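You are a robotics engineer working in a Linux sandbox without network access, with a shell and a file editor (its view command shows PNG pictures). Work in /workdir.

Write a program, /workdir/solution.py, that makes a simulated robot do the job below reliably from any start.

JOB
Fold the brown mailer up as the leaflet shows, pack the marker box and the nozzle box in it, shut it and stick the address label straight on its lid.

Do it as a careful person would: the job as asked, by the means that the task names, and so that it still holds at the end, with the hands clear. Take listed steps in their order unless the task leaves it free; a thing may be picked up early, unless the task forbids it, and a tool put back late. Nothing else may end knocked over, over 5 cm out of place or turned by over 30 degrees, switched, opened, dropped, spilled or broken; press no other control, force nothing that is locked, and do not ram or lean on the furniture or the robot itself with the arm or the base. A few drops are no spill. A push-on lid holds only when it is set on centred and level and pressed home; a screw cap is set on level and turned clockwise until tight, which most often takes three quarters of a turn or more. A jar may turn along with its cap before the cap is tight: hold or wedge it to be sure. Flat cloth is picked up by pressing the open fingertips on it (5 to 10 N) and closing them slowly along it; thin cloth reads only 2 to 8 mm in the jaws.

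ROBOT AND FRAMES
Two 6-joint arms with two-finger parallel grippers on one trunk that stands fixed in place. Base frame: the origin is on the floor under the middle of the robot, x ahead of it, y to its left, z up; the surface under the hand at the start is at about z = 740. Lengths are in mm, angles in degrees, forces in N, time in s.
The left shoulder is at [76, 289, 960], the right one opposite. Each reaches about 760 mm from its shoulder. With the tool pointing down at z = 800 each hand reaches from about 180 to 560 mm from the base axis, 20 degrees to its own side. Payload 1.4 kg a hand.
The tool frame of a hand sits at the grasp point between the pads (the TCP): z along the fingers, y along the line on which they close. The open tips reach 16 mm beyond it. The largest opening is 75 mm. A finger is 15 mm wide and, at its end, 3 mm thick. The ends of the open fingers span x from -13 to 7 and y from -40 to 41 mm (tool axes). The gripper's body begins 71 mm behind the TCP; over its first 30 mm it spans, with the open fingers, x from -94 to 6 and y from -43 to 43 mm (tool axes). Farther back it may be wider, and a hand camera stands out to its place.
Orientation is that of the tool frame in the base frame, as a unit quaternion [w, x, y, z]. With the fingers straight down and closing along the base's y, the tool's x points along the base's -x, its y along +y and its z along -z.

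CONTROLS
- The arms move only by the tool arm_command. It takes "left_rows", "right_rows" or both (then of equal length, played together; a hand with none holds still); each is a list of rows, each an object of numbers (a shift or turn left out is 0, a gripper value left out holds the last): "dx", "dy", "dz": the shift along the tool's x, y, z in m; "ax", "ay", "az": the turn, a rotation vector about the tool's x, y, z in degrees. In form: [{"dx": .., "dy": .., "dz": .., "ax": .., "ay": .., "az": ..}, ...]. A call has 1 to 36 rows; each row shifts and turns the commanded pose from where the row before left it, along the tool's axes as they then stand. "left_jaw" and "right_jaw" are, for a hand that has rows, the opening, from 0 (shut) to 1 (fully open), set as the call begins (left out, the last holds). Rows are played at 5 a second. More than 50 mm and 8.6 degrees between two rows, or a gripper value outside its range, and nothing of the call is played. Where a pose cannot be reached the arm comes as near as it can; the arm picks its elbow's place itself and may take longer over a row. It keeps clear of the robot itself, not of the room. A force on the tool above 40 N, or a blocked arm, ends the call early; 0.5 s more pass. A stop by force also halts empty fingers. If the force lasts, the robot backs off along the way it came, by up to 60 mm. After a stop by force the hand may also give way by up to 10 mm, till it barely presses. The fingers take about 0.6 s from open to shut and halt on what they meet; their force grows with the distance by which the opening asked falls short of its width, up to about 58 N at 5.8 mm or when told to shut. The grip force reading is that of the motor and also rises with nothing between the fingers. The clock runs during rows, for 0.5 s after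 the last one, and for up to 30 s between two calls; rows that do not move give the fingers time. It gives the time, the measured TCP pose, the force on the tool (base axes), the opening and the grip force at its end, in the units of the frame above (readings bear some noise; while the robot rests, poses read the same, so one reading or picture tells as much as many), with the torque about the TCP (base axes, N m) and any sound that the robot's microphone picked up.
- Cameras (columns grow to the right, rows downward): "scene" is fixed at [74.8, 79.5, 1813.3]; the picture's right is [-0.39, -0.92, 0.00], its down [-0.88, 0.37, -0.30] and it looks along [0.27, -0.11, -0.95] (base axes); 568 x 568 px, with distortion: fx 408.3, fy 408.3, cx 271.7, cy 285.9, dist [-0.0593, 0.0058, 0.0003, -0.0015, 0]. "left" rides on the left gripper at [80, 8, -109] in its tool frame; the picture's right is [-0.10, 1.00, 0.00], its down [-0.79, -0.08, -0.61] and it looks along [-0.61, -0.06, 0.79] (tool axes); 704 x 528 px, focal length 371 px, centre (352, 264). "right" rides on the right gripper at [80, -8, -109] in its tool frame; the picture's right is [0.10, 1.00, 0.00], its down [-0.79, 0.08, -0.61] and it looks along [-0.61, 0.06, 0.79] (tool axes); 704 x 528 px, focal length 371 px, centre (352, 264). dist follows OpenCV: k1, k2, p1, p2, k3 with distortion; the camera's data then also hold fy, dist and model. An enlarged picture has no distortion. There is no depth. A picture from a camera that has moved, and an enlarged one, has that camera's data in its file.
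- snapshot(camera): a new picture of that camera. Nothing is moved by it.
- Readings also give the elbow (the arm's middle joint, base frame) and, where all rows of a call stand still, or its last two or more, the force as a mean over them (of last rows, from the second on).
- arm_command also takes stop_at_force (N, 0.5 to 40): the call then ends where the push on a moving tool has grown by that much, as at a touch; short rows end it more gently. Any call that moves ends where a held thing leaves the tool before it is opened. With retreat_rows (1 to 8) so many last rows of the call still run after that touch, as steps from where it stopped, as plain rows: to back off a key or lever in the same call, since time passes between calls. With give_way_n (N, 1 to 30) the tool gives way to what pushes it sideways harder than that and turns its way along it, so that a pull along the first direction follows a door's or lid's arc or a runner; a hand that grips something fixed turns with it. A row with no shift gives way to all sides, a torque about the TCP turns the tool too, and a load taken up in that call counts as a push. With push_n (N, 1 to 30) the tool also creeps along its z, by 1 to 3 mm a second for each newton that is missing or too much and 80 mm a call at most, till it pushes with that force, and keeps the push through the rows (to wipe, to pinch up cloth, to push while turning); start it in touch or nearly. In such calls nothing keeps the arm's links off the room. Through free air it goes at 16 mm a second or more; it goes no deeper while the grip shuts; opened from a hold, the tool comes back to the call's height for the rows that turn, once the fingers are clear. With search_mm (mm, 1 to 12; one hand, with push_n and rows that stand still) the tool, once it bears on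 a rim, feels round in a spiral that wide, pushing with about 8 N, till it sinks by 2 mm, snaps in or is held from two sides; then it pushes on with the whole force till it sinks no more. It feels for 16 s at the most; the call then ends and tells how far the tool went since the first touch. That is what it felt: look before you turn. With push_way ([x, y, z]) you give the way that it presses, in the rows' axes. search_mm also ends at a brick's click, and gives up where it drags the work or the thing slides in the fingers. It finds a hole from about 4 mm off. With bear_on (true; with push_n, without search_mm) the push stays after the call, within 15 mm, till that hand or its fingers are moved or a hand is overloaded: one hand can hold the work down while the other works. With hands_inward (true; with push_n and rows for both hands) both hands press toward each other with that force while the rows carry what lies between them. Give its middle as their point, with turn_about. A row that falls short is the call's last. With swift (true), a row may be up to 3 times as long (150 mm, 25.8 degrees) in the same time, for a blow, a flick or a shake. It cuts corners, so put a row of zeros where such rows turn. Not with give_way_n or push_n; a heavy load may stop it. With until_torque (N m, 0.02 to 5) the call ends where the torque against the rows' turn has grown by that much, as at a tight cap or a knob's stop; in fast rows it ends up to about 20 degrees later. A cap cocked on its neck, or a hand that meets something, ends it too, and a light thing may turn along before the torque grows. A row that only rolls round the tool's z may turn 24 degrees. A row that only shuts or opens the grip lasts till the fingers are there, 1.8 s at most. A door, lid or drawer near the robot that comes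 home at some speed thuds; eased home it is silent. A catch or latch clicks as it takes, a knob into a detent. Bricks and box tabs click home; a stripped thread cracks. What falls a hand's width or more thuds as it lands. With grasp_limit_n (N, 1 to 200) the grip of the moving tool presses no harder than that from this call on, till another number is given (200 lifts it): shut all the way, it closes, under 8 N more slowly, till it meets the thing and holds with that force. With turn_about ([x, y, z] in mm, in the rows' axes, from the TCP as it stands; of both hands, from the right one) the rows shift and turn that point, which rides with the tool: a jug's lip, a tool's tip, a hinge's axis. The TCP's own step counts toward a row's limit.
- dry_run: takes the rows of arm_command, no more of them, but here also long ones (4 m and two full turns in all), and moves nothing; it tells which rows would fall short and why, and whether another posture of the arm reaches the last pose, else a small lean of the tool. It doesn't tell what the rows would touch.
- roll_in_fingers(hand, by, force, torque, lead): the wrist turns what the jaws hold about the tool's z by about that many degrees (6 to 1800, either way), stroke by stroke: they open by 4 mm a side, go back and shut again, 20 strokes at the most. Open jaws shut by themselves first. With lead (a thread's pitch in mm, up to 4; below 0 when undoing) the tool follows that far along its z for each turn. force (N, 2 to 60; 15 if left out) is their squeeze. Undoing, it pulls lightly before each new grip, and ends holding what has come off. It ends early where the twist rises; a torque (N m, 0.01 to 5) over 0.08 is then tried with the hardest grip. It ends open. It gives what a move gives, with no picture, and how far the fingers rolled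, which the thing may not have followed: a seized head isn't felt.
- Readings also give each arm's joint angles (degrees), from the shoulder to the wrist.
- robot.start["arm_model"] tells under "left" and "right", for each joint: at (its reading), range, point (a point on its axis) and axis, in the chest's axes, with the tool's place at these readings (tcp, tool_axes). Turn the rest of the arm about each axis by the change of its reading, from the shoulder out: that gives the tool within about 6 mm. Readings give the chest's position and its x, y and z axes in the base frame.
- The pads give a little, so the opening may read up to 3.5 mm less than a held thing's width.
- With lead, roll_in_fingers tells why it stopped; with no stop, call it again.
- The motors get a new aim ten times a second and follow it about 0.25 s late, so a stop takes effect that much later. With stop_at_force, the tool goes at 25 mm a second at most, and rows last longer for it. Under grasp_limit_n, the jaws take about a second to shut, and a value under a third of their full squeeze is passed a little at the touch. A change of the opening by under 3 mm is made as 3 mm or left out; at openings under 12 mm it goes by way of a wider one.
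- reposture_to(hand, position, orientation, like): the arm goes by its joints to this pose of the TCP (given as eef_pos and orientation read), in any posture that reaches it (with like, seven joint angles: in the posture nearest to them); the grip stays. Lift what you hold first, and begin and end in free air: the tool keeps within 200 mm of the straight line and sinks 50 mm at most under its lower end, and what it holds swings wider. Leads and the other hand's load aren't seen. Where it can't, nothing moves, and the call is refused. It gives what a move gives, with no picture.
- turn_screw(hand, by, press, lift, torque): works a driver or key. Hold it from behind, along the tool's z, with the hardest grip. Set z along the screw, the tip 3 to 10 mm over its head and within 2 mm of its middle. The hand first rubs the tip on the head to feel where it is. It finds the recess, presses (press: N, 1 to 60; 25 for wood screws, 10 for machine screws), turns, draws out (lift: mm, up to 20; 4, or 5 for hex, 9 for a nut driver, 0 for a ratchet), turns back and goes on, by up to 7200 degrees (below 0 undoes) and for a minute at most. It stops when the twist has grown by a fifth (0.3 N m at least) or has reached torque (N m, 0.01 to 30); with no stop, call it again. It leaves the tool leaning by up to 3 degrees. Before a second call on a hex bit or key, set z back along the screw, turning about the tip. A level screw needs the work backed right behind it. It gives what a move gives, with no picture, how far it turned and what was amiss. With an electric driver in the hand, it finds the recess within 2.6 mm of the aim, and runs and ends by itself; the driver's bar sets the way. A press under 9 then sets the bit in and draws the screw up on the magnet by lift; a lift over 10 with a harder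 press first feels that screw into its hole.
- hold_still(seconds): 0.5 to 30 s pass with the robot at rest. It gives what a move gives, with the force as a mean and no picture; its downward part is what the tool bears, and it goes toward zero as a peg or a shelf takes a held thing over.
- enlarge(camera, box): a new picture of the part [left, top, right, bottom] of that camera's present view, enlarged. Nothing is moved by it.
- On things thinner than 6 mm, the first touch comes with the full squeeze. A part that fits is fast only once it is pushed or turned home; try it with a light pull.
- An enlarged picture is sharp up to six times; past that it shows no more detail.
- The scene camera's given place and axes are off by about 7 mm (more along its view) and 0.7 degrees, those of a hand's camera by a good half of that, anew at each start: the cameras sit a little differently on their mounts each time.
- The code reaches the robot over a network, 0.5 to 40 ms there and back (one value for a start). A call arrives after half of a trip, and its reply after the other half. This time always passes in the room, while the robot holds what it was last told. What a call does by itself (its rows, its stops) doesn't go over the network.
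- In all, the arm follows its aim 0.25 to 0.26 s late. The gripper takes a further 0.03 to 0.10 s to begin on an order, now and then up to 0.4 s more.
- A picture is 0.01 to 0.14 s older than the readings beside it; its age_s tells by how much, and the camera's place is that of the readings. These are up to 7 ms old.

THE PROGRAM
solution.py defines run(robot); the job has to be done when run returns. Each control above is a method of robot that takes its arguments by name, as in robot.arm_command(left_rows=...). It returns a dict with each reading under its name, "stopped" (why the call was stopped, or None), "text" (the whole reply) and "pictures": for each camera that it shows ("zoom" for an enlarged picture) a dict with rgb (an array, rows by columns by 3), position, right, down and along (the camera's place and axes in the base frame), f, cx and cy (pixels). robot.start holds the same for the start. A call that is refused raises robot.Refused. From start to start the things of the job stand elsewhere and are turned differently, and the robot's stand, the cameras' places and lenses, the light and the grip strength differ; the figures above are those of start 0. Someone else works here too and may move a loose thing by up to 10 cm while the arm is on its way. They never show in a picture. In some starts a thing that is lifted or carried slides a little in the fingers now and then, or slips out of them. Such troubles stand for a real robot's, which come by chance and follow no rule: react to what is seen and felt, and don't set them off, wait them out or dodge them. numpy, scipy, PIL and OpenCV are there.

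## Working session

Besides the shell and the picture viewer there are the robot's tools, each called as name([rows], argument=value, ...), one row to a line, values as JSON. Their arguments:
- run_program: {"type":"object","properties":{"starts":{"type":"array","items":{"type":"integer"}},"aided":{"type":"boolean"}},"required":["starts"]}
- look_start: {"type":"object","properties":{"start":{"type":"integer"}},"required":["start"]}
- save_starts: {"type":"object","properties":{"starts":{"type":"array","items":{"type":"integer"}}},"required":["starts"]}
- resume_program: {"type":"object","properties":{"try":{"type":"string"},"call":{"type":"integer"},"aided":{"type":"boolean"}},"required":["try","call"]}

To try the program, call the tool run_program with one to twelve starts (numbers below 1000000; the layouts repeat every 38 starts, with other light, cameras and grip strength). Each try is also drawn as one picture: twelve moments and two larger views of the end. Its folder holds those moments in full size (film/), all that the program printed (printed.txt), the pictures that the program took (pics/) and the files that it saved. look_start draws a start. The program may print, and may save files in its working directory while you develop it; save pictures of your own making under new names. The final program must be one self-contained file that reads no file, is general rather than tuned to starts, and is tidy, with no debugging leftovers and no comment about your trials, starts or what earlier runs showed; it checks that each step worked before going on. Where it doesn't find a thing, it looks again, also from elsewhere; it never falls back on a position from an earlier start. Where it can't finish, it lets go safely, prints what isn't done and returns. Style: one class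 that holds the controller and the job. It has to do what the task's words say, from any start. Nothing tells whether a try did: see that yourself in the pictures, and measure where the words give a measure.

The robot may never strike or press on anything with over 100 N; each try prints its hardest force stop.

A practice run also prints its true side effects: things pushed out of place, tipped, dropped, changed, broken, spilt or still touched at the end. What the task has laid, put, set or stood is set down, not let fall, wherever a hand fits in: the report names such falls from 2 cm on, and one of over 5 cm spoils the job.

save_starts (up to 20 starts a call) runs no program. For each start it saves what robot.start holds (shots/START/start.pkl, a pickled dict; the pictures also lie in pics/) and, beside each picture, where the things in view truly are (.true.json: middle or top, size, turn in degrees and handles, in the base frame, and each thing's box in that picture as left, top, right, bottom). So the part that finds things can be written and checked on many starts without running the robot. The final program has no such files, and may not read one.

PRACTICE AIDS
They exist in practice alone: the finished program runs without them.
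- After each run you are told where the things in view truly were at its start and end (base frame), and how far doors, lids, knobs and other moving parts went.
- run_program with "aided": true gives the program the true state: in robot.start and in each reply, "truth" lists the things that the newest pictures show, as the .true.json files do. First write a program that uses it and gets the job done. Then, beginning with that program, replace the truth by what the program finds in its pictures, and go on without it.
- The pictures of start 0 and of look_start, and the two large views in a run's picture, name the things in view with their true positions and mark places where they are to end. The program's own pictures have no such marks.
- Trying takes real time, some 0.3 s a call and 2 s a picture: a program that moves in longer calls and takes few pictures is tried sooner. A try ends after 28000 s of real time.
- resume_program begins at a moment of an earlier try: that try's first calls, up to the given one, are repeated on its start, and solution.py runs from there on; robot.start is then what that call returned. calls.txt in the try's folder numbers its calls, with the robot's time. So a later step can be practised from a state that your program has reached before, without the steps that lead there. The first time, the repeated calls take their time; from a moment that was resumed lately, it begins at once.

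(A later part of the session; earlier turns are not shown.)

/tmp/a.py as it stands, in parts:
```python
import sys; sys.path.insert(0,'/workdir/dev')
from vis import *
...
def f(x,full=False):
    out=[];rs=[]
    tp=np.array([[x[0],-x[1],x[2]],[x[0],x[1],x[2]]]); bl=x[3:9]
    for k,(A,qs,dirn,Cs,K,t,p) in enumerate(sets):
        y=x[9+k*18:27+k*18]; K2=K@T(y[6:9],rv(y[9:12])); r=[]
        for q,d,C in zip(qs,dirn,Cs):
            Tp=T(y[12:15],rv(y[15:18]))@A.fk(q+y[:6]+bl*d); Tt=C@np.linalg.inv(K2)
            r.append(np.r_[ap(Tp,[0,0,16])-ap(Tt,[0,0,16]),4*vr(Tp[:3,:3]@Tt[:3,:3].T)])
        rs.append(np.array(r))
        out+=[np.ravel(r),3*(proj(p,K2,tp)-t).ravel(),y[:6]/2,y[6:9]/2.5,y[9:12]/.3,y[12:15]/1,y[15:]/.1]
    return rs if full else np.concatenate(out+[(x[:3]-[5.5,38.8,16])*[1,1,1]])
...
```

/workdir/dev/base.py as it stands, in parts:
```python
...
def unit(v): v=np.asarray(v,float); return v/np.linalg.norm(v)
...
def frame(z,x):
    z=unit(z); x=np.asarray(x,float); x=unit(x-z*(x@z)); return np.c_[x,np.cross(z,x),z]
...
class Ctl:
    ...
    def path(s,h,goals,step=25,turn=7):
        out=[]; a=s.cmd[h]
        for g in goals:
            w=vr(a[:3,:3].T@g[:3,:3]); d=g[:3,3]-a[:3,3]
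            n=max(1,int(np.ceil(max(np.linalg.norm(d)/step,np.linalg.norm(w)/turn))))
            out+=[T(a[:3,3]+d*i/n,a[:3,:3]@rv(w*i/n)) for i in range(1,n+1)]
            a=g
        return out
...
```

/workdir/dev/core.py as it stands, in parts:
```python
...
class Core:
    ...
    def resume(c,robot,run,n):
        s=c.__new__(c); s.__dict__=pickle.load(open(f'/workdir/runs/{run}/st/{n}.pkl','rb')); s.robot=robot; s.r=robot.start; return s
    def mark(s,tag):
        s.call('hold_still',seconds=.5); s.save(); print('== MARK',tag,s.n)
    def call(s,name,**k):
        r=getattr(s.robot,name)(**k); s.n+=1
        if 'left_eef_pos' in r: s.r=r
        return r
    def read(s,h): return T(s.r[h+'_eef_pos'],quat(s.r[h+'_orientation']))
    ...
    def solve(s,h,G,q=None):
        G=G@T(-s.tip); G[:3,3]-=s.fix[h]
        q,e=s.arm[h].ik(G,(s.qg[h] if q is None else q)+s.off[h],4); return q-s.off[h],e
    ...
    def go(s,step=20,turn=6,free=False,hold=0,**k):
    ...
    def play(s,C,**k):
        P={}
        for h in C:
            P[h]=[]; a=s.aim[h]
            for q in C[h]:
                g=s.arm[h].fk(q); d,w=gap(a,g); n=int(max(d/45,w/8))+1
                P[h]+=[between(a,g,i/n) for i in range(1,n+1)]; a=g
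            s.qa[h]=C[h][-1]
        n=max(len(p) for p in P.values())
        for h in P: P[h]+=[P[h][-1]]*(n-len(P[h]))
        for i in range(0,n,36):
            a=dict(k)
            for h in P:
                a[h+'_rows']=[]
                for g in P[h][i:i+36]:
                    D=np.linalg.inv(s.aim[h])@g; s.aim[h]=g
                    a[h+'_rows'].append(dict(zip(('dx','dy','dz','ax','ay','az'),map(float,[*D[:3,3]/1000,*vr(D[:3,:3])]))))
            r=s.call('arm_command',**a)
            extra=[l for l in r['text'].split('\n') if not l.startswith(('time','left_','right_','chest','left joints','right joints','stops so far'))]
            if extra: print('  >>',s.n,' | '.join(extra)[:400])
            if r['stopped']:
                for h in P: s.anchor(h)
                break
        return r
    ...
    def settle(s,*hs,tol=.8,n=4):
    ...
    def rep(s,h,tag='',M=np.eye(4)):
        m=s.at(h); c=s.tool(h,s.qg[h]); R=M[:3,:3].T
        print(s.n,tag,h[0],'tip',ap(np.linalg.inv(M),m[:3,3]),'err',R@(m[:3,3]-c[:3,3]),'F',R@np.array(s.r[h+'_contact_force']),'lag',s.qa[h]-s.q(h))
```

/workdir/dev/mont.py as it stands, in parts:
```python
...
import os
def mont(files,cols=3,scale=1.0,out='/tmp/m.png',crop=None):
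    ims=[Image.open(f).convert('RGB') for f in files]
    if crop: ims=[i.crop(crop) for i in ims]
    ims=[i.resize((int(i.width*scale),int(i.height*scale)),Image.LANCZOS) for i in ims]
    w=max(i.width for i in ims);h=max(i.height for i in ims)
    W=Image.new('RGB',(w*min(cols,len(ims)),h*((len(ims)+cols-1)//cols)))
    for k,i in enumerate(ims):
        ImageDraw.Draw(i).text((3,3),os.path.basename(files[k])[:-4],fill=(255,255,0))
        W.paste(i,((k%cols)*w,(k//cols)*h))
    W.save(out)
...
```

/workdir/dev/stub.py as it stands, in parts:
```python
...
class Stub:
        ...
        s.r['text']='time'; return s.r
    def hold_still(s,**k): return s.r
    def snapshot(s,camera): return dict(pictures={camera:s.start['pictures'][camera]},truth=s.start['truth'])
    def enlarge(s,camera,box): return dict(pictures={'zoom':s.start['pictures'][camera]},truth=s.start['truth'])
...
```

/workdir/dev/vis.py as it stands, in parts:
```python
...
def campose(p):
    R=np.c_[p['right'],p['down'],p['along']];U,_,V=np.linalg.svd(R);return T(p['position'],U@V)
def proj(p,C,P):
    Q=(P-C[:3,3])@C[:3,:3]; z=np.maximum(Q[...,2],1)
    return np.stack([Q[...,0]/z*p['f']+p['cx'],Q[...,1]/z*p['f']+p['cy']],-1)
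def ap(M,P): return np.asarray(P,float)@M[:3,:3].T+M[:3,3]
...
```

```bash
cd /workdir; sed -i 's/T(y\[12:15\],rv(y\[15:18\]))@/T(y[12:15])@/' /tmp/a.py; python3 /tmp/a.py | sed -n '6p;8p'
cat >> dev/core.py <<'E'
def arc(o,u,ang,r,d=0):
    """point at radius r, angle ang about hinge o (u = flat outward dir), d = offset along the inner normal"""
    a=np.radians(ang); u=np.array(u,float); z=np.array([0,0,1.])
    return np.array(o,float)+r*(u*np.cos(a)+z*np.sin(a))+d*(z*np.cos(a)-u*np.sin(a))
def lean(x,to=(0,0,0),deg=0):
    """tool down, camera side toward x, fingers leaning deg toward 'to'"""
    R=frame([0,0,-1],x)
    return rv(unit(np.cross([0,0,-1],to))*deg)@R if deg else R
class Dev(Core):
    def setup5(s):
        s.off={'left':np.array([.09,.41,.15,.48,1.14,.61]),'right':np.array([.35,-.05,.7,-1.3,1.95,-1.7])}
        s.fix={'left':np.array([1.9,.2,0.]),'right':np.array([-2.,2.,-1.])}
        s.M=T([365,-44,740],rv([0,0,-100]))
    def P(s,p,R): return s.M@T(p,R)
    def st(s,tag='',cam='scene',zoom=True):
        if cam=='scene' and zoom:
            sc=s.sc; u=proj(sc,campose(sc),ap(s.M,[0,40,30])); w=sc['f']*260/np.linalg.norm(s.M[:3,3]-sc['position'])
            r=s.call('enlarge',camera='scene',box=[float(max(0,u[0]-w)),float(max(0,u[1]-w)),float(min(567,u[0]+w)),float(min(567,u[1]+w))])
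        else: r=s.call('snapshot',camera=cam)
        s.truth={t['name'].replace('brown mailer ',''):t for t in r.get('truth',[])}
        ab=lambda n:''.join(w[0] for w in n.split()) 
        m=s.truth.get('brown mailer'); 
        print(s.n,tag,' '.join('%s=%d'%(ab(n),t['now']) for n,t in sorted(s.truth.items()) if 'now' in t and abs(t['now'])>1),'| M',m and (ap(np.linalg.inv(s.M),m['centre']).round(),m['yaw'],m['tilt']))
E
cat > solution.py <<'E'
import sys; sys.path.insert(0,'/workdir/dev')
from core import *
def run(robot):
    c=Dev(robot); c.setup5(); c.sc=robot.start['pictures']['scene']; P=c.P; M=c.M
    RL=lean([-1,-.3,0],[1,0,0],20); RR=lean([1,0,0],[0,1,0],30)
    c.go(left=P([-60,30,80],RL),right=P([50,-140,100],RR),free=True,left_jaw=0,right_jaw=0)
    c.go(left=P([-60,30,-25],RL),right=P([50,-135,15],RR)); c.rep('left','',M)
    c.mark('hold')
    c.go(right=P([50,-133,-3],RR),step=5); c.rep('right','',M)
    c.go(right=P([50,-112,-3],RR),step=3); c.rep('right','',M); c.st('edge')
    o=[50,-56.4,1.3];u=[0,-1,0]
    c.go(right=[P(arc(o,u,a,56),RR) for a in (5,10,15,20)],step=3); c.rep('right','',M); c.st('20')
    c.go(right=[P(arc(o,u,a,45,-4),RR) for a in (30,45,60)],step=5); c.rep('right','',M); c.st('60')
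    c.go(right=P([50,-140,50],RR)); c.st('rel')
    for top in (90,120,150):
        R2=lean([1,0,0],[0,1,0],30)
        c.go(right=P([50,-130,6],RR)); c.go(right=P([50,-100,6],RR))
        c.go(right=[P(arc(o,u,a,45,-4),RR) for a in range(30,top+1,15)],step=6); c.rep('right','',M); c.st(top)
        c.go(right=[P(arc(o,u,a,45,-4),RR) for a in range(top,59,-15)]+[P([50,-140,50],RR)],step=10); c.st('rel')
        c.call('hold_still',seconds=10); c.st('rel+10')
E
python3 dev/stub.py 5 | tail -1
```

```text
[ 0.14  0.62 -0.11  0.59  1.13  0.58  0.72 -3.45  2.45 -0.39 -0.07 -0.37  1.94  0.25  0.    0.    0.   -0.  ] 
[ 0.54 -0.16  0.62 -1.25  2.04 -1.58  0.    2.89  4.   -0.33 -0.24 -0.55 -2.3   2.44 -0.45  0.    0.   -0.  ] 
36 rel+10  | M (array([-0.,  0.,  1.]), -100.0, 0)
```

run_program(starts=[5], aided=true)

```text
start 5: the program ran to its end; ended at 76 s after 36 calls; force stops 0; side effects: none; picture: runs/010_start5/film.png
truly, at the start (base frame, mm): brown mailer middle [365.0, -44.0, 741.0], turned -100.0 degrees; marker box middle [281.0, 346.0, 758.0], turned 41.0 degrees; brown mailer inside top [369.0, -45.0, 743.0], turned -100.0 degrees; nozzle box middle [345.0, 401.0, 758.0], turned 41.0 degrees; address label middle [354.0, -411.0, 815.0], turned -68.0 degrees; label feeder middle [392.0, -395.0, 777.0], turned -68.0 degrees; brown mailer left inner wall middle [399.0, 150.0, 741.0], turned to 0.0 degrees (shut 90.0, open 0.0); brown mailer left wall top middle [393.0, 116.0, 741.0], turned to 0.0 degrees (shut 90.0, open 0.0); web order board middle [320.0, 366.0, 744.0], turned 41.0 degrees; brown mailer left outer wall middle [387.0, 80.0, 741.0], turned to -0.0 degrees (shut 90.0, open 0.0); brown mailer left front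 ear middle [299.0, 84.0, 741.0], turned to -0.0 degrees (shut 90.0, open 0.0); brown mailer left back ear middle [471.0, 55.0, 741.0], turned to 0.0 degrees (shut 90.0, open 0.0); brown mailer right inner wall middle [332.0, -238.0, 741.0], turned to 0.0 degrees (shut 90.0, open 0.0); web order leaflet middle [646.0, 322.0, 873.0], turned -90.0 degrees; brown mailer right wall top middle [338.0, -203.0, 741.0], turned to 0.0 degrees (shut 90.0, open 0.0); brown mailer front wall middle [278.0, -29.0, 741.0], turned to 0.0 degrees (shut 90.0, open 0.0)
truly, at the end (base frame, mm): brown mailer middle [365.0, -44.0, 741.0], turned -100.0 degrees; marker box middle [281.0, 346.0, 758.0], turned 41.0 degrees; brown mailer inside top [369.0, -45.0, 743.0], turned -100.0 degrees; nozzle box middle [345.0, 401.0, 758.0], turned 41.0 degrees; address label middle [354.0, -411.0, 815.0], turned -68.0 degrees; brown mailer left outer wall middle [387.0, 80.0, 741.0], turned to -0.0 degrees (shut 90.0, open 0.0); brown mailer left back ear middle [471.0, 55.0, 741.0], turned to 0.0 degrees (shut 90.0, open 0.0); brown mailer back wall middle [453.0, -59.0, 741.0], turned to -0.0 degrees (shut 90.0, open 0.0); brown mailer left wall top middle [393.0, 116.0, 741.0], turned to 0.0 degrees (shut 90.0, open 0.0); brown mailer left front ear middle [299.0, 84.0, 741.0], turned to -0.0 degrees (shut 90.0, open 0.0); brown mailer left inner wall middle [399.0, 150.0, 741.0], turned to 0.0 degrees (shut 90.0, open 0.0); brown mailer front wall middle [278.0, -29.0, 741.0], turned to 0.0 degrees (shut 90.0, open 0.0); brown mailer right front ear middle [259.0, -142.0, 741.0], turned to -0.0 degrees (shut 90.0, open 0.0); brown mailer left lid wing middle [557.0, 31.0, 741.0], turned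 to 0.0 degrees (shut 90.0, open 0.0); brown mailer lid middle [539.0, -74.0, 741.0], turned to -0.0 degrees (shut 90.0, open 0.0); brown mailer right back ear middle [432.0, -172.0, 741.0], turned to 0.0 degrees (shut 90.0, open 0.0)
truly, parts that move: brown mailer left inner wall turns from 90 (shut) to 0 (open) degrees: 0 at the start, 0 to 0 on the way, 0 at the end; brown mailer left wall top turns from 90 (shut) to 0 (open) degrees: 0 at the start, 0 to 0 on the way, 0 at the end; brown mailer left outer wall turns from 90 (shut) to 0 (open) degrees: -0 at the start, -0 to -0 on the way, -0 at the end; brown mailer left front ear turns from 90 (shut) to 0 (open) degrees: -0 at the start, -0 to -0 on the way, -0 at the end; brown mailer left back ear turns from 90 (shut) to 0 (open) degrees: 0 at the start, 0 to 0 on the way, 0 at the end; brown mailer right inner wall turns from 90 (shut) to 0 (open) degrees: 0 at the start, 0 to 0 on the way, 0 at the end; brown mailer right wall top turns from 90 (shut) to 0 (open) degrees: 0 at the start, 0 to 0 on the way, 0 at the end; brown mailer front wall turns from 90 (shut) to 0 (open) degrees: 0 at the start, 0 to 0 on the way, 0 at the end
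  >> 1 right hand out of reach, approached as far as the arm can: row 21 (row 21: the arm would meet the robot's body; short by 21.0 mm and 4.0 degrees)
  >> 2 right hand out of reach, approached as far as the arm can: row 3 (row 3: the arm would meet the robot's body; short by 7.0 mm and 0.0 degrees)
2  l tip [-60.9  29.9  26.7] err [-0.9 -0.1 51.7] F [-0.2 -1.1  1.6] lag [ 0.3  7.   2.2 -8.2 -0.4 -0.1]
== MARK hold 3
  >> 4 right hand out of reach, approached as far as the arm can: row 1 (row 1: the arm would meet the robot's body; short by 4.0 mm and 0.0 degrees)
4  r tip [  62.7 -120.9   59.9] err [12.7 12.1 62.9] F [-0.3 -0.2  1.5] lag [  3.8  12.6   3.4 -16.3   1.8  -0.6]
5  r tip [  65.6 -100.9   57.6] err [15.6 11.1 60.6] F [ 0.8 -0.1  0.1] lag [  3.6  12.    2.9 -16.5   1.   -0.8]
6 edge  | M (array([-0.,  0.,  1.]), -100.0, 0)
7  r tip [ 58.6 -94.8  83. ] err [ 8.6 14.2 62.6] F [-0.4 -0.9 -1.5] lag [  3.8   9.3   4.5 -15.5   1.   -0.6]
8 20  | M (array([-0.,  0.,  1.]), -100.0, 0)
9  r tip [ 61.2 -66.5 101.4] err [11.2 15.9 63.1] F [-0.7 -0.2 -1.8] lag [  3.9   8.2   5.6 -15.7   0.5  -0.4]
10 60  | M (array([-0.,  0.,  1.]), -100.0, 0)
12 rel  | M (array([-0.,  0.,  1.]), -100.0, 0)
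15  r tip [ 62.3 -44.3 109.2] err [12.3 16.1 62.9] F [ 0.6  0.  -1.4] lag [  3.8   7.6   6.1 -16.3   0.3  -0.6]
16 90  | M (array([-0.,  0.,  1.]), -100.0, 0)
18 rel  | M (array([-0.,  0.,  1.]), -100.0, 0)
20 rel+10  | M (array([-0.,  0.,  1.]), -100.0, 0)
23  r tip [ 67.3 -21.6 104. ] err [17.2 15.8 61.7] F [ 1.8 -1.9  0.7] lag [  4.    9.3   5.3 -16.1   0.3  -0.1]
24 120  | M (array([-0.,  0.,  1.]), -100.0, 0)
26 rel  | M (array([-0.,  0.,  1.]), -100.0, 0)
28 rel+10  | M (array([-0.,  0.,  1.]), -100.0, 0)
31  r tip [67.  -4.2 88.7] err [17.  15.3 61.4] F [ 1.  -0.7  1.4] lag [  3.8   9.8   4.4 -15.5   0.3  -0.7]
32 150  | M (array([-0.,  0.,  1.]), -100.0, 0)
34 rel  | M (array([-0.,  0.,  1.]), -100.0, 0)
36 rel+10  | M (array([-0.,  0.,  1.]), -100.0, 0)
```

```bash
cd /workdir; cat > /tmp/a.py <<'E'
import sys; sys.path.insert(0,'/workdir/dev')
from vis import *
def ray(k,u):
    p=json.load(open(f'shots/{k}/pics/000_scene.json')); C=campose(p)
    x=cv2.undistortPoints(np.array([[u]],float),np.array([[p['f'],0,p['cx']],[0,p['fy'],p['cy']],[0,0,1]]),np.array(p['dist']))[0,0]
    return C[:3,3],unit(C[:3,:3]@[*x,1])
def tri(*rs):
    A=sum(np.eye(3)-np.outer(d,d) for o,d in rs); b=sum((np.eye(3)-np.outer(d,d))@o for o,d in rs); return np.linalg.solve(A,b)
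x=tri(ray(4,(248,500)),ray(5,(111,355)),ray(2,(48,338)),ray(0,(113,428))); print(x)
for k,u in((5,(120,462)),(5,(482,294)),(0,(146,538)),(2,(421,560)),(2,(436,440))):
    o,d=ray(k,u); print(o+d*(x[2]-o[2])/d[2])
# table edges
import glob
ims=[]
for k in range(38):
    p=json.load(open(f'shots/{k}/pics/000_scene.json')); C=campose(p); im=cv2.imread(f'shots/{k}/pics/000_scene.png')
    ys=np.arange(750,-750,-6.); xs=np.arange(950,50,-6.); P=np.stack(np.broadcast_arrays(xs[:,None],ys[None],740.),-1)
    Q=(P-C[:3,3])@C[:3,:3]; a=Q[...,:2]/Q[...,2:]; r2=(a**2).sum(-1,keepdims=True); a=a*(1-.0593*r2+.0058*r2**2)
    u=(a*p['f']+[p['cx'],p['cy']]).astype('f4'); o=cv2.remap(im,u[...,0],u[...,1],cv2.INTER_LINEAR)
    cv2.putText(o,str(k),(2,12),0,.45,(0,255,255)); 
    for xx in(200,400,600): cv2.circle(o,(125,int((950-xx)/6)),2,(0,0,255),-1)
    ims.append(o)
ims+=[ims[0]*0]*4
cv2.imwrite('/tmp/m.png',np.vstack([np.hstack(ims[i*6:i*6+6]) for i in range(7)]))
E
python3 /tmp/a.py
```

```text
[164.2 427.9 856. ]
[-77.2 428.5 856. ]
[ 158.  -455.4  856. ]
[-62.1 423.4 856. ]
[ -79.3 -442.7  856. ]
[ 150.9 -440.6  856. ]
```

View /tmp/m.png

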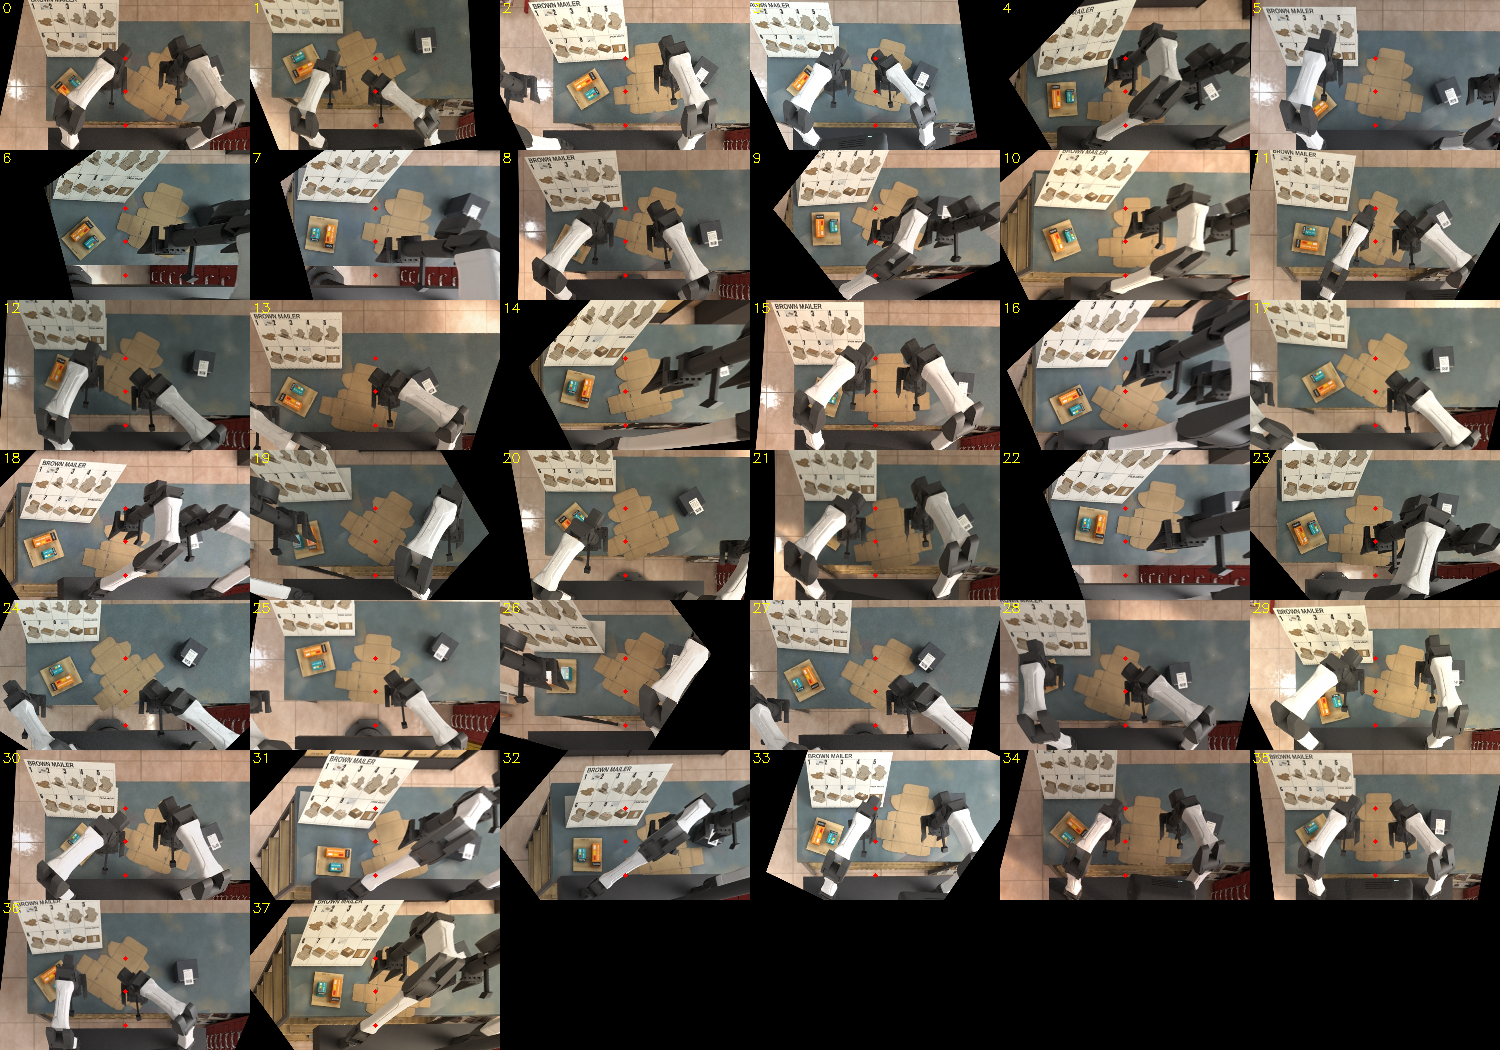

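```bash
cd /workdir; python3 /tmp/a.py >/dev/null
python3 - <<'E'
s=open('dev/core.py').read()
s=s.replace("            if r['stopped']:\n","            if 'out of reach' in r['text']: raise RuntimeError('short')\n            if r['stopped']:\n")
s=s.replace("    def P(s,p,R)","""    def setup35(s):
        s.off={'left':np.array([1.2,1.1,-1.1,2.8,4.0,-.3]),'right':np.array([-.46,.73,-.74,1.0,-1.18,-4.07])}
        s.fix={'left':np.array([5.5,-2.2,-.5]),'right':np.array([.7,-.9,-1.9])}
        s.M=T([408,-31,740],rv([0,0,-89.8])); s.sc=s.r['pictures']['scene']
    def P(s,p,R)""")
open('dev/core.py','w').write(s)
s=open('solution.py').read()
s=s.replace("c.setup5(); c.sc=robot.start['pictures']['scene'];","c.setup35();").replace("[0,1,0],30","[0,1,0],20")
open('solution.py','w').write(s)
E
python3 dev/stub.py 35 | tail -1
```

```text
36 rel+10  | M (array([0., 0., 1.]), -90.0, 0)
```

run_program(starts=[35], aided=true)

```text
start 35: the program ran to its end; ended at 76 s after 36 calls; force stops 0; side effects: parcel is still touched; picture: runs/011_start35/film.png
truly, at the start (base frame, mm): brown mailer middle [408.0, -31.0, 741.0], turned -90.0 degrees; marker box middle [412.0, 330.0, 758.0], turned 32.0 degrees; brown mailer inside top [412.0, -31.0, 743.0], turned -90.0 degrees; nozzle box middle [483.0, 375.0, 758.0], turned 32.0 degrees; address label middle [463.0, -379.0, 815.0], turned -95.0 degrees; brown mailer right front ear middle [321.0, -147.0, 741.0], turned to -0.0 degrees (shut 90.0, open 0.0); brown mailer front wall middle [319.0, -32.0, 741.0], turned to 0.0 degrees (shut 90.0, open 0.0); brown mailer right outer wall middle [408.0, -157.0, 741.0], turned to -0.0 degrees (shut 90.0, open 0.0); brown mailer right wall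 top middle [409.0, -193.0, 741.0], turned to 0.0 degrees (shut 90.0, open 0.0); brown mailer right inner wall middle [409.0, -228.0, 741.0], turned to 0.0 degrees (shut 90.0, open 0.0); brown mailer left front ear middle [320.0, 83.0, 741.0], turned to -0.0 degrees (shut 90.0, open 0.0); brown mailer left wall top middle [407.0, 131.0, 741.0], turned to 0.0 degrees (shut 90.0, open 0.0); brown mailer left inner wall middle [407.0, 166.0, 741.0], turned to 0.0 degrees (shut 90.0, open 0.0); brown mailer left outer wall middle [407.0, 95.0, 741.0], turned to -0.0 degrees (shut 90.0, open 0.0); brown mailer right back ear middle [496.0, -146.0, 741.0], turned to 0.0 degrees (shut 90.0, open 0.0); brown mailer back wall middle [497.0, -31.0, 741.0], turned to -0.0 degrees (shut 90.0, open 0.0)
truly, at the end (base frame, mm): brown mailer middle [410.0, -33.0, 741.0], turned -89.0 degrees; marker box middle [412.0, 330.0, 758.0], turned 32.0 degrees; brown mailer inside top [414.0, -33.0, 743.0], turned -89.0 degrees; nozzle box middle [483.0, 375.0, 758.0], turned 32.0 degrees; address label middle [463.0, -379.0, 815.0], turned -95.0 degrees; brown mailer left outer wall middle [408.0, 93.0, 741.0], turned to 0.0 degrees (shut 90.0, open 0.0); brown mailer left back ear middle [496.0, 84.0, 742.0], turned to 0.0 degrees (shut 90.0, open 0.0); brown mailer back wall middle [499.0, -31.0, 741.0], turned to 0.0 degrees (shut 90.0, open 0.0); brown mailer front wall middle [321.0, -34.0, 742.0], turned to 0.0 degrees (shut 90.0, open 0.0); brown mailer left wall top middle [407.0, 129.0, 742.0], turned to -0.0 degrees (shut 90.0, open 0.0); brown mailer right front ear middle [324.0, -149.0, 742.0], turned to -0.0 degrees (shut 90.0, open 0.0); brown mailer left front ear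 middle [320.0, 81.0, 742.0], turned to 0.0 degrees (shut 90.0, open 0.0); brown mailer left inner wall middle [407.0, 164.0, 742.0], turned to -0.0 degrees (shut 90.0, open 0.0); brown mailer left lid wing middle [585.0, 76.0, 741.0], turned to 0.0 degrees (shut 90.0, open 0.0); brown mailer lid middle [586.0, -30.0, 742.0], turned to -0.0 degrees (shut 90.0, open 0.0); brown mailer right outer wall middle [412.0, -159.0, 742.0], turned to 0.0 degrees (shut 90.0, open 0.0)
truly, parts that move: brown mailer right front ear turns from 90 (shut) to 0 (open) degrees: -0 at the start, -0 to -0 on the way, -0 at the end; brown mailer front wall turns from 90 (shut) to 0 (open) degrees: 0 at the start, 0 to 0 on the way, 0 at the end; brown mailer right outer wall turns from 90 (shut) to 0 (open) degrees: -0 at the start, -0 to -0 on the way, 0 at the end; brown mailer right wall top turns from 90 (shut) to 0 (open) degrees: 0 at the start, 0 to 0 on the way, -0 at the end; brown mailer right inner wall turns from 90 (shut) to 0 (open) degrees: 0 at the start, 0 to 0 on the way, 0 at the end; brown mailer left front ear turns from 90 (shut) to 0 (open) degrees: -0 at the start, -0 to -0 on the way, 0 at the end; brown mailer left wall top turns from 90 (shut) to 0 (open) degrees: 0 at the start, 0 to 0 on the way, -0 at the end; brown mailer left inner wall turns from 90 (shut) to 0 (open) degrees: 0 at the start, 0 to 0 on the way, -0 at the end
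2  l tip [-60.1  28.5   0.1] err [-0.1 -1.5 25.1] F [-3.  -1.5 12.4] lag [ 0.2  3.9  1.  -4.2 -0.2 -0.3]
== MARK hold 3
4  r tip [  51.9 -135.5   -0.9] err [ 1.8 -2.4  2. ] F [ 0.6 -2.2  8.2] lag [-0.5  1.1  0.6 -1.6 -0.5 -0.6]
5  r tip [  52.7 -132.5   -0.9] err [  2.7 -20.5   2.1] F [ 0.7 -8.4  9.6] lag [-1.6  1.9 -0.4 -4.6  2.3 -1.3]
6 edge  | M (array([0., 0., 1.]), -90.0, 0)
7  r tip [  45.9 -111.6   19.5] err [-4.1 -2.6 -0.9] F [-1.3  0.1 -1.4] lag [-0.5 -0.8 -0.3  0.3  0.6 -0.6]
8 20  | M (array([1., 1., 1.]), -89.0, 0)
9  r tip [ 48.6 -82.5  38.6] err [-1.4 -0.1  0.3] F [-0.7 -0.7  0. ] lag [-0.3 -0.7 -0.4  0.3 -0.1 -0.3]
10 60  | M (array([1., 1., 1.]), -89.0, 0)
12 rel  | M (array([1., 1., 1.]), -89.0, 0)
15  r tip [ 50.7 -60.7  45.3] err [ 0.7 -0.3 -1. ] F [ 2.  -0.3 -0.6] lag [-0.2  0.7 -0.8  0.7 -0.4 -0.2]
16 90  | M (array([1., 1., 1.]), -89.0, 0)
18 rel  | M (array([1., 1., 1.]), -89.0, 0)
20 rel+10  | M (array([1., 1., 1.]), -89.0, 0)
23  r tip [ 50.6 -38.4  41.9] err [ 0.6 -1.1 -0.4] F [ 0.5 -1.6  1. ] lag [-0.3  0.8 -0.8 -0.3 -0.4 -0.4]
24 120  | M (array([1., 1., 1.]), -89.0, 0)
26 rel  | M (array([1., 1., 1.]), -89.0, 0)
28 rel+10  | M (array([1., 2., 1.]), -89.0, 0)
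31  r tip [ 50.5 -20.4  26.3] err [ 0.5 -0.9 -0.9] F [ 1.1 -1.8  0.6] lag [-0.3  0.8 -0.8 -0.2 -0.3 -0.4]
32 150  | M (array([2., 2., 1.]), -89.0, 0)
34 rel  | M (array([2., 2., 1.]), -89.0, 0)
36 rel+10  | M (array([2., 2., 1.]), -89.0, 0)
```

```bash
cd /workdir; cat > solution.py <<'E'
import sys; sys.path.insert(0,'/workdir/dev')
from core import *
def run(robot):
    c=Dev.resume(robot,'011_start35',3); P=c.P; M=c.M
    RR=lean([1,0,0],[0,1,0],20)
    c.go(right=P([50,-127,6],RR),step=5); c.settle('right'); c.rep('right','',M)
    c.go(right=P([50,-127,-2],RR),step=2); c.rep('right','',M)
    c.go(right=P([50,-112,-2],RR),step=3); c.rep('right','',M)
    for z in (0,2,4,7,10):
        c.go(right=P([50,-112,z],RR),step=.7); c.rep('right',z,M)
    c.st('edge','right')
    o=[50,-56.4,1.3];u=[0,-1,0]
    c.go(right=[P(arc(o,u,a,56),RR) for a in (15,20)],step=3); c.rep('right','',M); c.st('20','right')
    c.go(right=[P(arc(o,u,a,45,-4),RR) for a in (30,45,60)],step=5); c.rep('right','',M); c.st('60','right')
    c.go(right=P([50,-140,50],RR)); c.st('rel','right')
    c.mark('60')
E
```

```text
(no output)
```

resume_program(try="011_start35", call=3, aided=true)

```text
start 35: the program ran to its end; ended at 27 s after 20 calls; force stops 0; side effects: parcel is still touched; picture: runs/012_start35/film.png
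truly, at the start (base frame, mm): brown mailer middle [408.0, -31.0, 741.0], turned -90.0 degrees; marker box middle [412.0, 330.0, 758.0], turned 32.0 degrees; brown mailer inside top [412.0, -31.0, 743.0], turned -90.0 degrees; nozzle box middle [483.0, 375.0, 758.0], turned 32.0 degrees; address label middle [463.0, -379.0, 815.0], turned -95.0 degrees; brown mailer right front ear middle [321.0, -147.0, 741.0], turned to -0.0 degrees (shut 90.0, open 0.0); brown mailer front wall middle [319.0, -32.0, 741.0], turned to 0.0 degrees (shut 90.0, open 0.0); brown mailer right outer wall middle [408.0, -157.0, 741.0], turned to -0.0 degrees (shut 90.0, open 0.0); brown mailer right wall top middle [409.0, -193.0, 741.0], turned to 0.0 degrees (shut 90.0, open 0.0); brown mailer right inner wall middle [409.0, -228.0, 741.0], turned to 0.0 degrees (shut 90.0, open 0.0); brown mailer left front ear middle [320.0, 83.0, 741.0], turned to -0.0 degrees (shut 90.0, open 0.0); brown mailer left wall top middle [407.0, 131.0, 741.0], turned to 0.0 degrees (shut 90.0, open 0.0); brown mailer left inner wall middle [407.0, 166.0, 741.0], turned to 0.0 degrees (shut 90.0, open 0.0); brown mailer left outer wall middle [407.0, 95.0, 741.0], turned to -0.0 degrees (shut 90.0, open 0.0); brown mailer right back ear middle [496.0, -146.0, 741.0], turned to 0.0 degrees (shut 90.0, open 0.0); brown mailer back wall middle [497.0, -31.0, 741.0], turned to -0.0 degrees (shut 90.0, open 0.0)
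truly, at the end (base frame, mm): brown mailer middle [410.0, -32.0, 741.0], turned -89.0 degrees; marker box middle [412.0, 330.0, 758.0], turned 32.0 degrees; brown mailer inside top [414.0, -32.0, 743.0], turned -89.0 degrees; nozzle box middle [483.0, 375.0, 758.0], turned 32.0 degrees; address label middle [463.0, -379.0, 815.0], turned -95.0 degrees; brown mailer left outer wall middle [407.0, 94.0, 741.0], turned to 0.0 degrees (shut 90.0, open 0.0); brown mailer left back ear middle [495.0, 84.0, 742.0], turned to 0.0 degrees (shut 90.0, open 0.0); brown mailer back wall middle [499.0, -31.0, 741.0], turned to 0.0 degrees (shut 90.0, open 0.0); brown mailer front wall middle [321.0, -34.0, 742.0], turned to 0.0 degrees (shut 90.0, open 0.0); brown mailer left wall top middle [407.0, 129.0, 742.0], turned to -0.0 degrees (shut 90.0, open 0.0); brown mailer right front ear middle [325.0, -149.0, 742.0], turned to -0.0 degrees (shut 90.0, open 0.0); brown mailer left front ear middle [320.0, 81.0, 742.0], turned to 0.0 degrees (shut 90.0, open 0.0); brown mailer left inner wall middle [406.0, 165.0, 742.0], turned to -0.0 degrees (shut 90.0, open 0.0); brown mailer left lid wing middle [584.0, 77.0, 742.0], turned to 0.0 degrees (shut 90.0, open 0.0); brown mailer lid middle [586.0, -29.0, 742.0], turned to -0.0 degrees (shut 90.0, open 0.0); brown mailer right outer wall middle [412.0, -158.0, 742.0], turned to 0.0 degrees (shut 90.0, open 0.0)
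truly, parts that move: brown mailer right front ear turns from 90 (shut) to 0 (open) degrees: -0 at the start, -0 to -0 on the way, -0 at the end; brown mailer front wall turns from 90 (shut) to 0 (open) degrees: 0 at the start, 0 to 0 on the way, 0 at the end; brown mailer right outer wall turns from 90 (shut) to 0 (open) degrees: -0 at the start, -0 to -0 on the way, 0 at the end; brown mailer right wall top turns from 90 (shut) to 0 (open) degrees: 0 at the start, 0 to 0 on the way, -0 at the end; brown mailer right inner wall turns from 90 (shut) to 0 (open) degrees: 0 at the start, 0 to 0 on the way, 0 at the end; brown mailer left front ear turns from 90 (shut) to 0 (open) degrees: -0 at the start, -0 to -0 on the way, 0 at the end; brown mailer left wall top turns from 90 (shut) to 0 (open) degrees: 0 at the start, 0 to 0 on the way, -0 at the end; brown mailer left inner wall turns from 90 (shut) to 0 (open) degrees: 0 at the start, 0 to 0 on the way, -0 at the end
8  r tip [  49.4 -127.6    6.1] err [-0.7 -0.6  0.1] F [-0.3  0.6  0.4] lag [ 0.   0.6  0.4 -0.3  0.3 -0.3]
9  r tip [  52.1 -129.1   -0.8] err [ 2.1 -2.1  1.2] F [-0.  -0.4  5.5] lag [ 0.   1.2  0.2 -0.8  0.2 -0.3]
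10  r tip [  52.7 -125.8   -1.1] err [  2.7 -13.8   0.9] F [ 1.5 -6.6  7. ] lag [-1.4  1.4 -0.7 -2.9  0.9 -0.8]
11 0 r tip [  52.4 -120.7    0.3] err [ 2.4 -8.7  0.3] F [-0.5 -1.4 -0.8] lag [-0.5 -0.2 -0.6 -1.8  1.1 -0.6]
12 2 r tip [  52.6 -120.5    0.4] err [ 2.6 -8.5 -1.6] F [ 0.5 -1.1 -1.4] lag [-0.5 -0.6 -0.6 -1.4  1.  -0.5]
13 4 r tip [  52.3 -120.3    0.7] err [ 2.3 -8.3 -3.3] F [-0.3 -2.3 -0.6] lag [-0.5 -1.  -0.6 -1.   1.1 -0.5]
14 7 r tip [  49.9 -117.1    5. ] err [-0.1 -5.1 -2. ] F [ 0.1 -1.1 -1.6] lag [-0.4 -0.9 -0.5 -0.4  0.7 -0.3]
15 10 r tip [  48.1 -114.     9.9] err [-2.  -2.  -0.1] F [ 0.3 -0.6 -0.6] lag [-0.3 -0.5 -0.6  0.3  0.5 -0.1]
16 edge  | M (array([1., 2., 1.]), -89.0, 0)
17  r tip [  47.8 -111.9   19.8] err [-2.2 -2.9 -0.6] F [-0.6 -0.6 -2.4] lag [-0.4 -0.6 -0.7  0.4  0.5 -0.2]
18 20  | M (array([1., 2., 1.]), -89.0, 0)
19  r tip [ 49.9 -84.3  38.2] err [-0.1 -1.9 -0. ] F [ 0.8 -0.3 -0.4] lag [-0.5 -0.3 -1.3  1.  -0.3 -0.2]
20 60  | M (array([1., 2., 1.]), -89.0, 0)
22 rel  | M (array([1., 2., 1.]), -89.0, 0)
== MARK 60 23
```

```bash
cd /workdir; cat > solution.py <<'E'
import sys; sys.path.insert(0,'/workdir/dev')
from core import *
def run(robot):
    c=Dev.resume(robot,'011_start35',3); P=c.P; M=c.M
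    RL=lean([-1,0,0],[1,0,0],25)
    c.go(left=P([-60,30,20],RL)); c.jaw('left',75); c.go(left=P([-10,10,20],RL)); c.go(left=P([-10,10,-35],RL)); c.rep('left','',M)
    c.mark('hold')
    for deg,jaw,pre in ((20,0,25),(30,20,25)):
        RR=lean([1,0,0],[0,1,0],deg); X=35
        c.tip=np.array([0,0,16.]); c.go(right=P([X,-130,25],RR)); c.jaw('right',jaw)
        sg=-np.sign(RR[1,1]); Q=lambda p:P(p,RR)@T([0,-sg*jaw/2,0])
        c.go(right=Q([X,-125,6]),step=5); c.settle('right')
        c.go(right=Q([X,-125,-1]),step=2); c.rep('right','',M)
        c.go(right=Q([X,-121+pre,-1]),step=3); c.rep('right','',M)
        for z in (2,5,9,14):
            c.go(right=Q([X,-121+pre,z]),step=1); c.rep('right',z,M)
        c.st('edge','right')
        c.go(right=Q([X,-95,25]),step=3); c.rep('right','',M); c.st('20','right')
        c.go(right=Q([X,-140,25])); c.st('rel','right')
        c.mark('')
E
```

```text
(no output)
```

resume_program(try="011_start35", call=3, aided=true)

```text
start 35: the program ran to its end; ended at 52 s after 43 calls; force stops 1, the hardest at 40 N; side effects: parcel is still touched; picture: runs/013_start35/film.png
truly, at the start (base frame, mm): brown mailer middle [408.0, -31.0, 741.0], turned -90.0 degrees; marker box middle [412.0, 330.0, 758.0], turned 32.0 degrees; brown mailer inside top [412.0, -31.0, 743.0], turned -90.0 degrees; nozzle box middle [483.0, 375.0, 758.0], turned 32.0 degrees; address label middle [463.0, -379.0, 815.0], turned -95.0 degrees; brown mailer right front ear middle [321.0, -147.0, 741.0], turned to -0.0 degrees (shut 90.0, open 0.0); brown mailer front wall middle [319.0, -32.0, 741.0], turned to 0.0 degrees (shut 90.0, open 0.0); brown mailer right outer wall middle [408.0, -157.0, 741.0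], turned to -0.0 degrees (shut 90.0, open 0.0); brown mailer right wall top middle [409.0, -193.0, 741.0], turned to 0.0 degrees (shut 90.0, open 0.0); brown mailer right inner wall middle [409.0, -228.0, 741.0], turned to 0.0 degrees (shut 90.0, open 0.0); brown mailer left front ear middle [320.0, 83.0, 741.0], turned to -0.0 degrees (shut 90.0, open 0.0); brown mailer left wall top middle [407.0, 131.0, 741.0], turned to 0.0 degrees (shut 90.0, open 0.0); brown mailer left inner wall middle [407.0, 166.0, 741.0], turned to 0.0 degrees (shut 90.0, open 0.0); brown mailer left outer wall middle [407.0, 95.0, 741.0], turned to -0.0 degrees (shut 90.0, open 0.0); brown mailer right back ear middle [496.0, -146.0, 741.0], turned to 0.0 degrees (shut 90.0, open 0.0); brown mailer back wall middle [497.0, -31.0, 741.0], turned to -0.0 degrees (shut 90.0, open 0.0)
truly, at the end (base frame, mm): brown mailer middle [432.0, -34.0, 741.0], turned -88.0 degrees; marker box middle [412.0, 330.0, 758.0], turned 32.0 degrees; brown mailer inside top [436.0, -34.0, 743.0], turned -88.0 degrees; nozzle box middle [483.0, 375.0, 758.0], turned 32.0 degrees; address label middle [463.0, -379.0, 815.0], turned -95.0 degrees; brown mailer front wall middle [344.0, -37.0, 742.0], turned to 0.0 degrees (shut 90.0, open 0.0); brown mailer back wall middle [522.0, -32.0, 741.0], turned to -0.0 degrees (shut 90.0, open 0.0); brown mailer left outer wall middle [428.0, 92.0, 741.0], turned to -0.0 degrees (shut 90.0, open 0.0); brown mailer left front ear middle [341.0, 78.0, 742.0], turned to 0.0 degrees (shut 90.0, open 0.0); brown mailer right front ear middle [349.0, -152.0, 742.0], turned to 0.0 degrees (shut 90.0, open 0.0); brown mailer left back ear middle [516.0, 83.0, 742.0], turned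 to 0.0 degrees (shut 90.0, open 0.0); brown mailer left wall top middle [427.0, 127.0, 741.0], turned to 0.0 degrees (shut 90.0, open 0.0); brown mailer right outer wall middle [437.0, -160.0, 742.0], turned to 0.0 degrees (shut 90.0, open 0.0); brown mailer right back ear middle [524.0, -147.0, 742.0], turned to 0.0 degrees (shut 90.0, open 0.0); brown mailer left inner wall middle [426.0, 163.0, 741.0], turned to -0.0 degrees (shut 90.0, open 0.0); brown mailer right wall top middle [438.0, -196.0, 742.0], turned to -0.0 degrees (shut 90.0, open 0.0)
truly, parts that move: brown mailer right front ear turns from 90 (shut) to 0 (open) degrees: -0 at the start, -0 to -0 on the way, 0 at the end; brown mailer front wall turns from 90 (shut) to 0 (open) degrees: 0 at the start, 0 to 0 on the way, 0 at the end; brown mailer right outer wall turns from 90 (shut) to 0 (open) degrees: -0 at the start, -0 to -0 on the way, 0 at the end; brown mailer right wall top turns from 90 (shut) to 0 (open) degrees: 0 at the start, 0 to 0 on the way, -0 at the end; brown mailer right inner wall turns from 90 (shut) to 0 (open) degrees: 0 at the start, 0 to 0 on the way, 0 at the end; brown mailer left front ear turns from 90 (shut) to 0 (open) degrees: -0 at the start, -0 to -0 on the way, 0 at the end; brown mailer left wall top turns from 90 (shut) to 0 (open) degrees: 0 at the start, 0 to 0 on the way, 0 at the end; brown mailer left inner wall turns from 90 (shut) to 0 (open) degrees: 0 at the start, 0 to 0 on the way, -0 at the end
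  >> 7 stopped in row 3 (left hand): the force on the tool passed its limit at 40 N (the readings are from after the stop); the commanded pose is now the measured one
7  l tip [-12.    9.8   3.9] err [0. 0. 0.] F [-0.  -0.6  2. ] lag [0. 0. 0. 0. 0. 0.]
== MARK hold 8
16  r tip [  37.3 -127.3    0.3] err [ 2.3 -2.3  1.2] F [ 0.8 -1.3  0.5] lag [-0.3  1.   0.7 -1.6 -0.3 -0.7]
17  r tip [ 32.6 -96.3   2.2] err [-2.4 -0.3  3.2] F [ 1.5 -1.8 -0.2] lag [-0.4  1.1 -0.  -0.4 -0.3 -0.8]
18 2 r tip [ 30.1 -94.    7.2] err [-4.9  2.   5.2] F [-1.5  1.9 -1.6] lag [-0.4 -0.5  0.7 -1.  -0.5 -0.9]
19 5 r tip [ 28.7 -92.7  10.1] err [-6.3  3.3  5.1] F [-1.  -0.3 -1.6] lag [-0.3 -0.4  0.6 -0.3 -0.3 -0.7]
20 9 r tip [ 28.3 -93.1  13.9] err [-6.7  2.9  4.9] F [-0.3  0.3 -1.8] lag [-0.4 -0.4  0.5 -0.1 -0.4 -0.8]
21 14 r tip [ 30.1 -93.8  18.4] err [-4.9  2.2  4.4] F [-0.8 -1.1 -0.8] lag [-0.4 -0.5  0.4 -0.3 -0.4 -0.8]
22 edge  | M (array([0., 6., 2.]), -89.0, 0)
23  r tip [ 31.3 -94.3  28.7] err [-3.7  0.7  3.7] F [ 0.4 -0.7 -1.2] lag [-0.4 -0.5  0.2 -0.4 -0.3 -0.8]
24 20  | M (array([0., 6., 2.]), -89.0, 0)
26 rel  | M (array([0., 6., 1.]), -89.0, 0)
== MARK  27
35  r tip [  35.9 -116.8    5.4] err [ 0.9 -0.4  1.4] F [-0.4 -1.1  1.1] lag [-0.3  1.   0.6 -1.  -0.4 -0.4]
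36  r tip [ 33.8 -89.3   5.9] err [-1.2 -1.9  1.8] F [ 0.8 -1.7  1.5] lag [-0.6  0.9 -0.1 -1.6 -0.5 -1. ]
37 2 r tip [ 31.4 -86.9  11. ] err [-3.6  0.5  4. ] F [ 1.3 -0.5 -1.6] lag [-0.4 -0.3  0.3 -0.8 -0.3 -0.9]
38 5 r tip [ 31.8 -86.5  13.5] err [-3.2  0.9  3.5] F [-2.  -0.2 -2.1] lag [-0.4 -0.5  0.3 -0.7 -0.4 -0.8]
39 9 r tip [ 31.8 -86.4  17.6] err [-3.2  1.   3.6] F [0.2 0.5 0.5] lag [-0.3 -0.4  0.3 -0.7 -0.3 -0.8]
40 14 r tip [ 29.  -84.8  23.7] err [-6.   2.5  4.7] F [-0.3 -1.  -1.9] lag [-0.4 -0.4  0.5 -0.3 -0.4 -0.8]
41 edge  | M (array([ 3., 24.,  1.]), -88.0, 0)
42  r tip [ 31.1 -85.4  32.8] err [-3.9  0.9  2.9] F [-0.3 -0.4 -1.3] lag [-0.4 -0.5 -0.   0.1 -0.5 -0.9]
43 20  | M (array([ 3., 24.,  1.]), -88.0, 0)
45 rel  | M (array([ 3., 24.,  1.]), -88.0, 0)
== MARK  46
```

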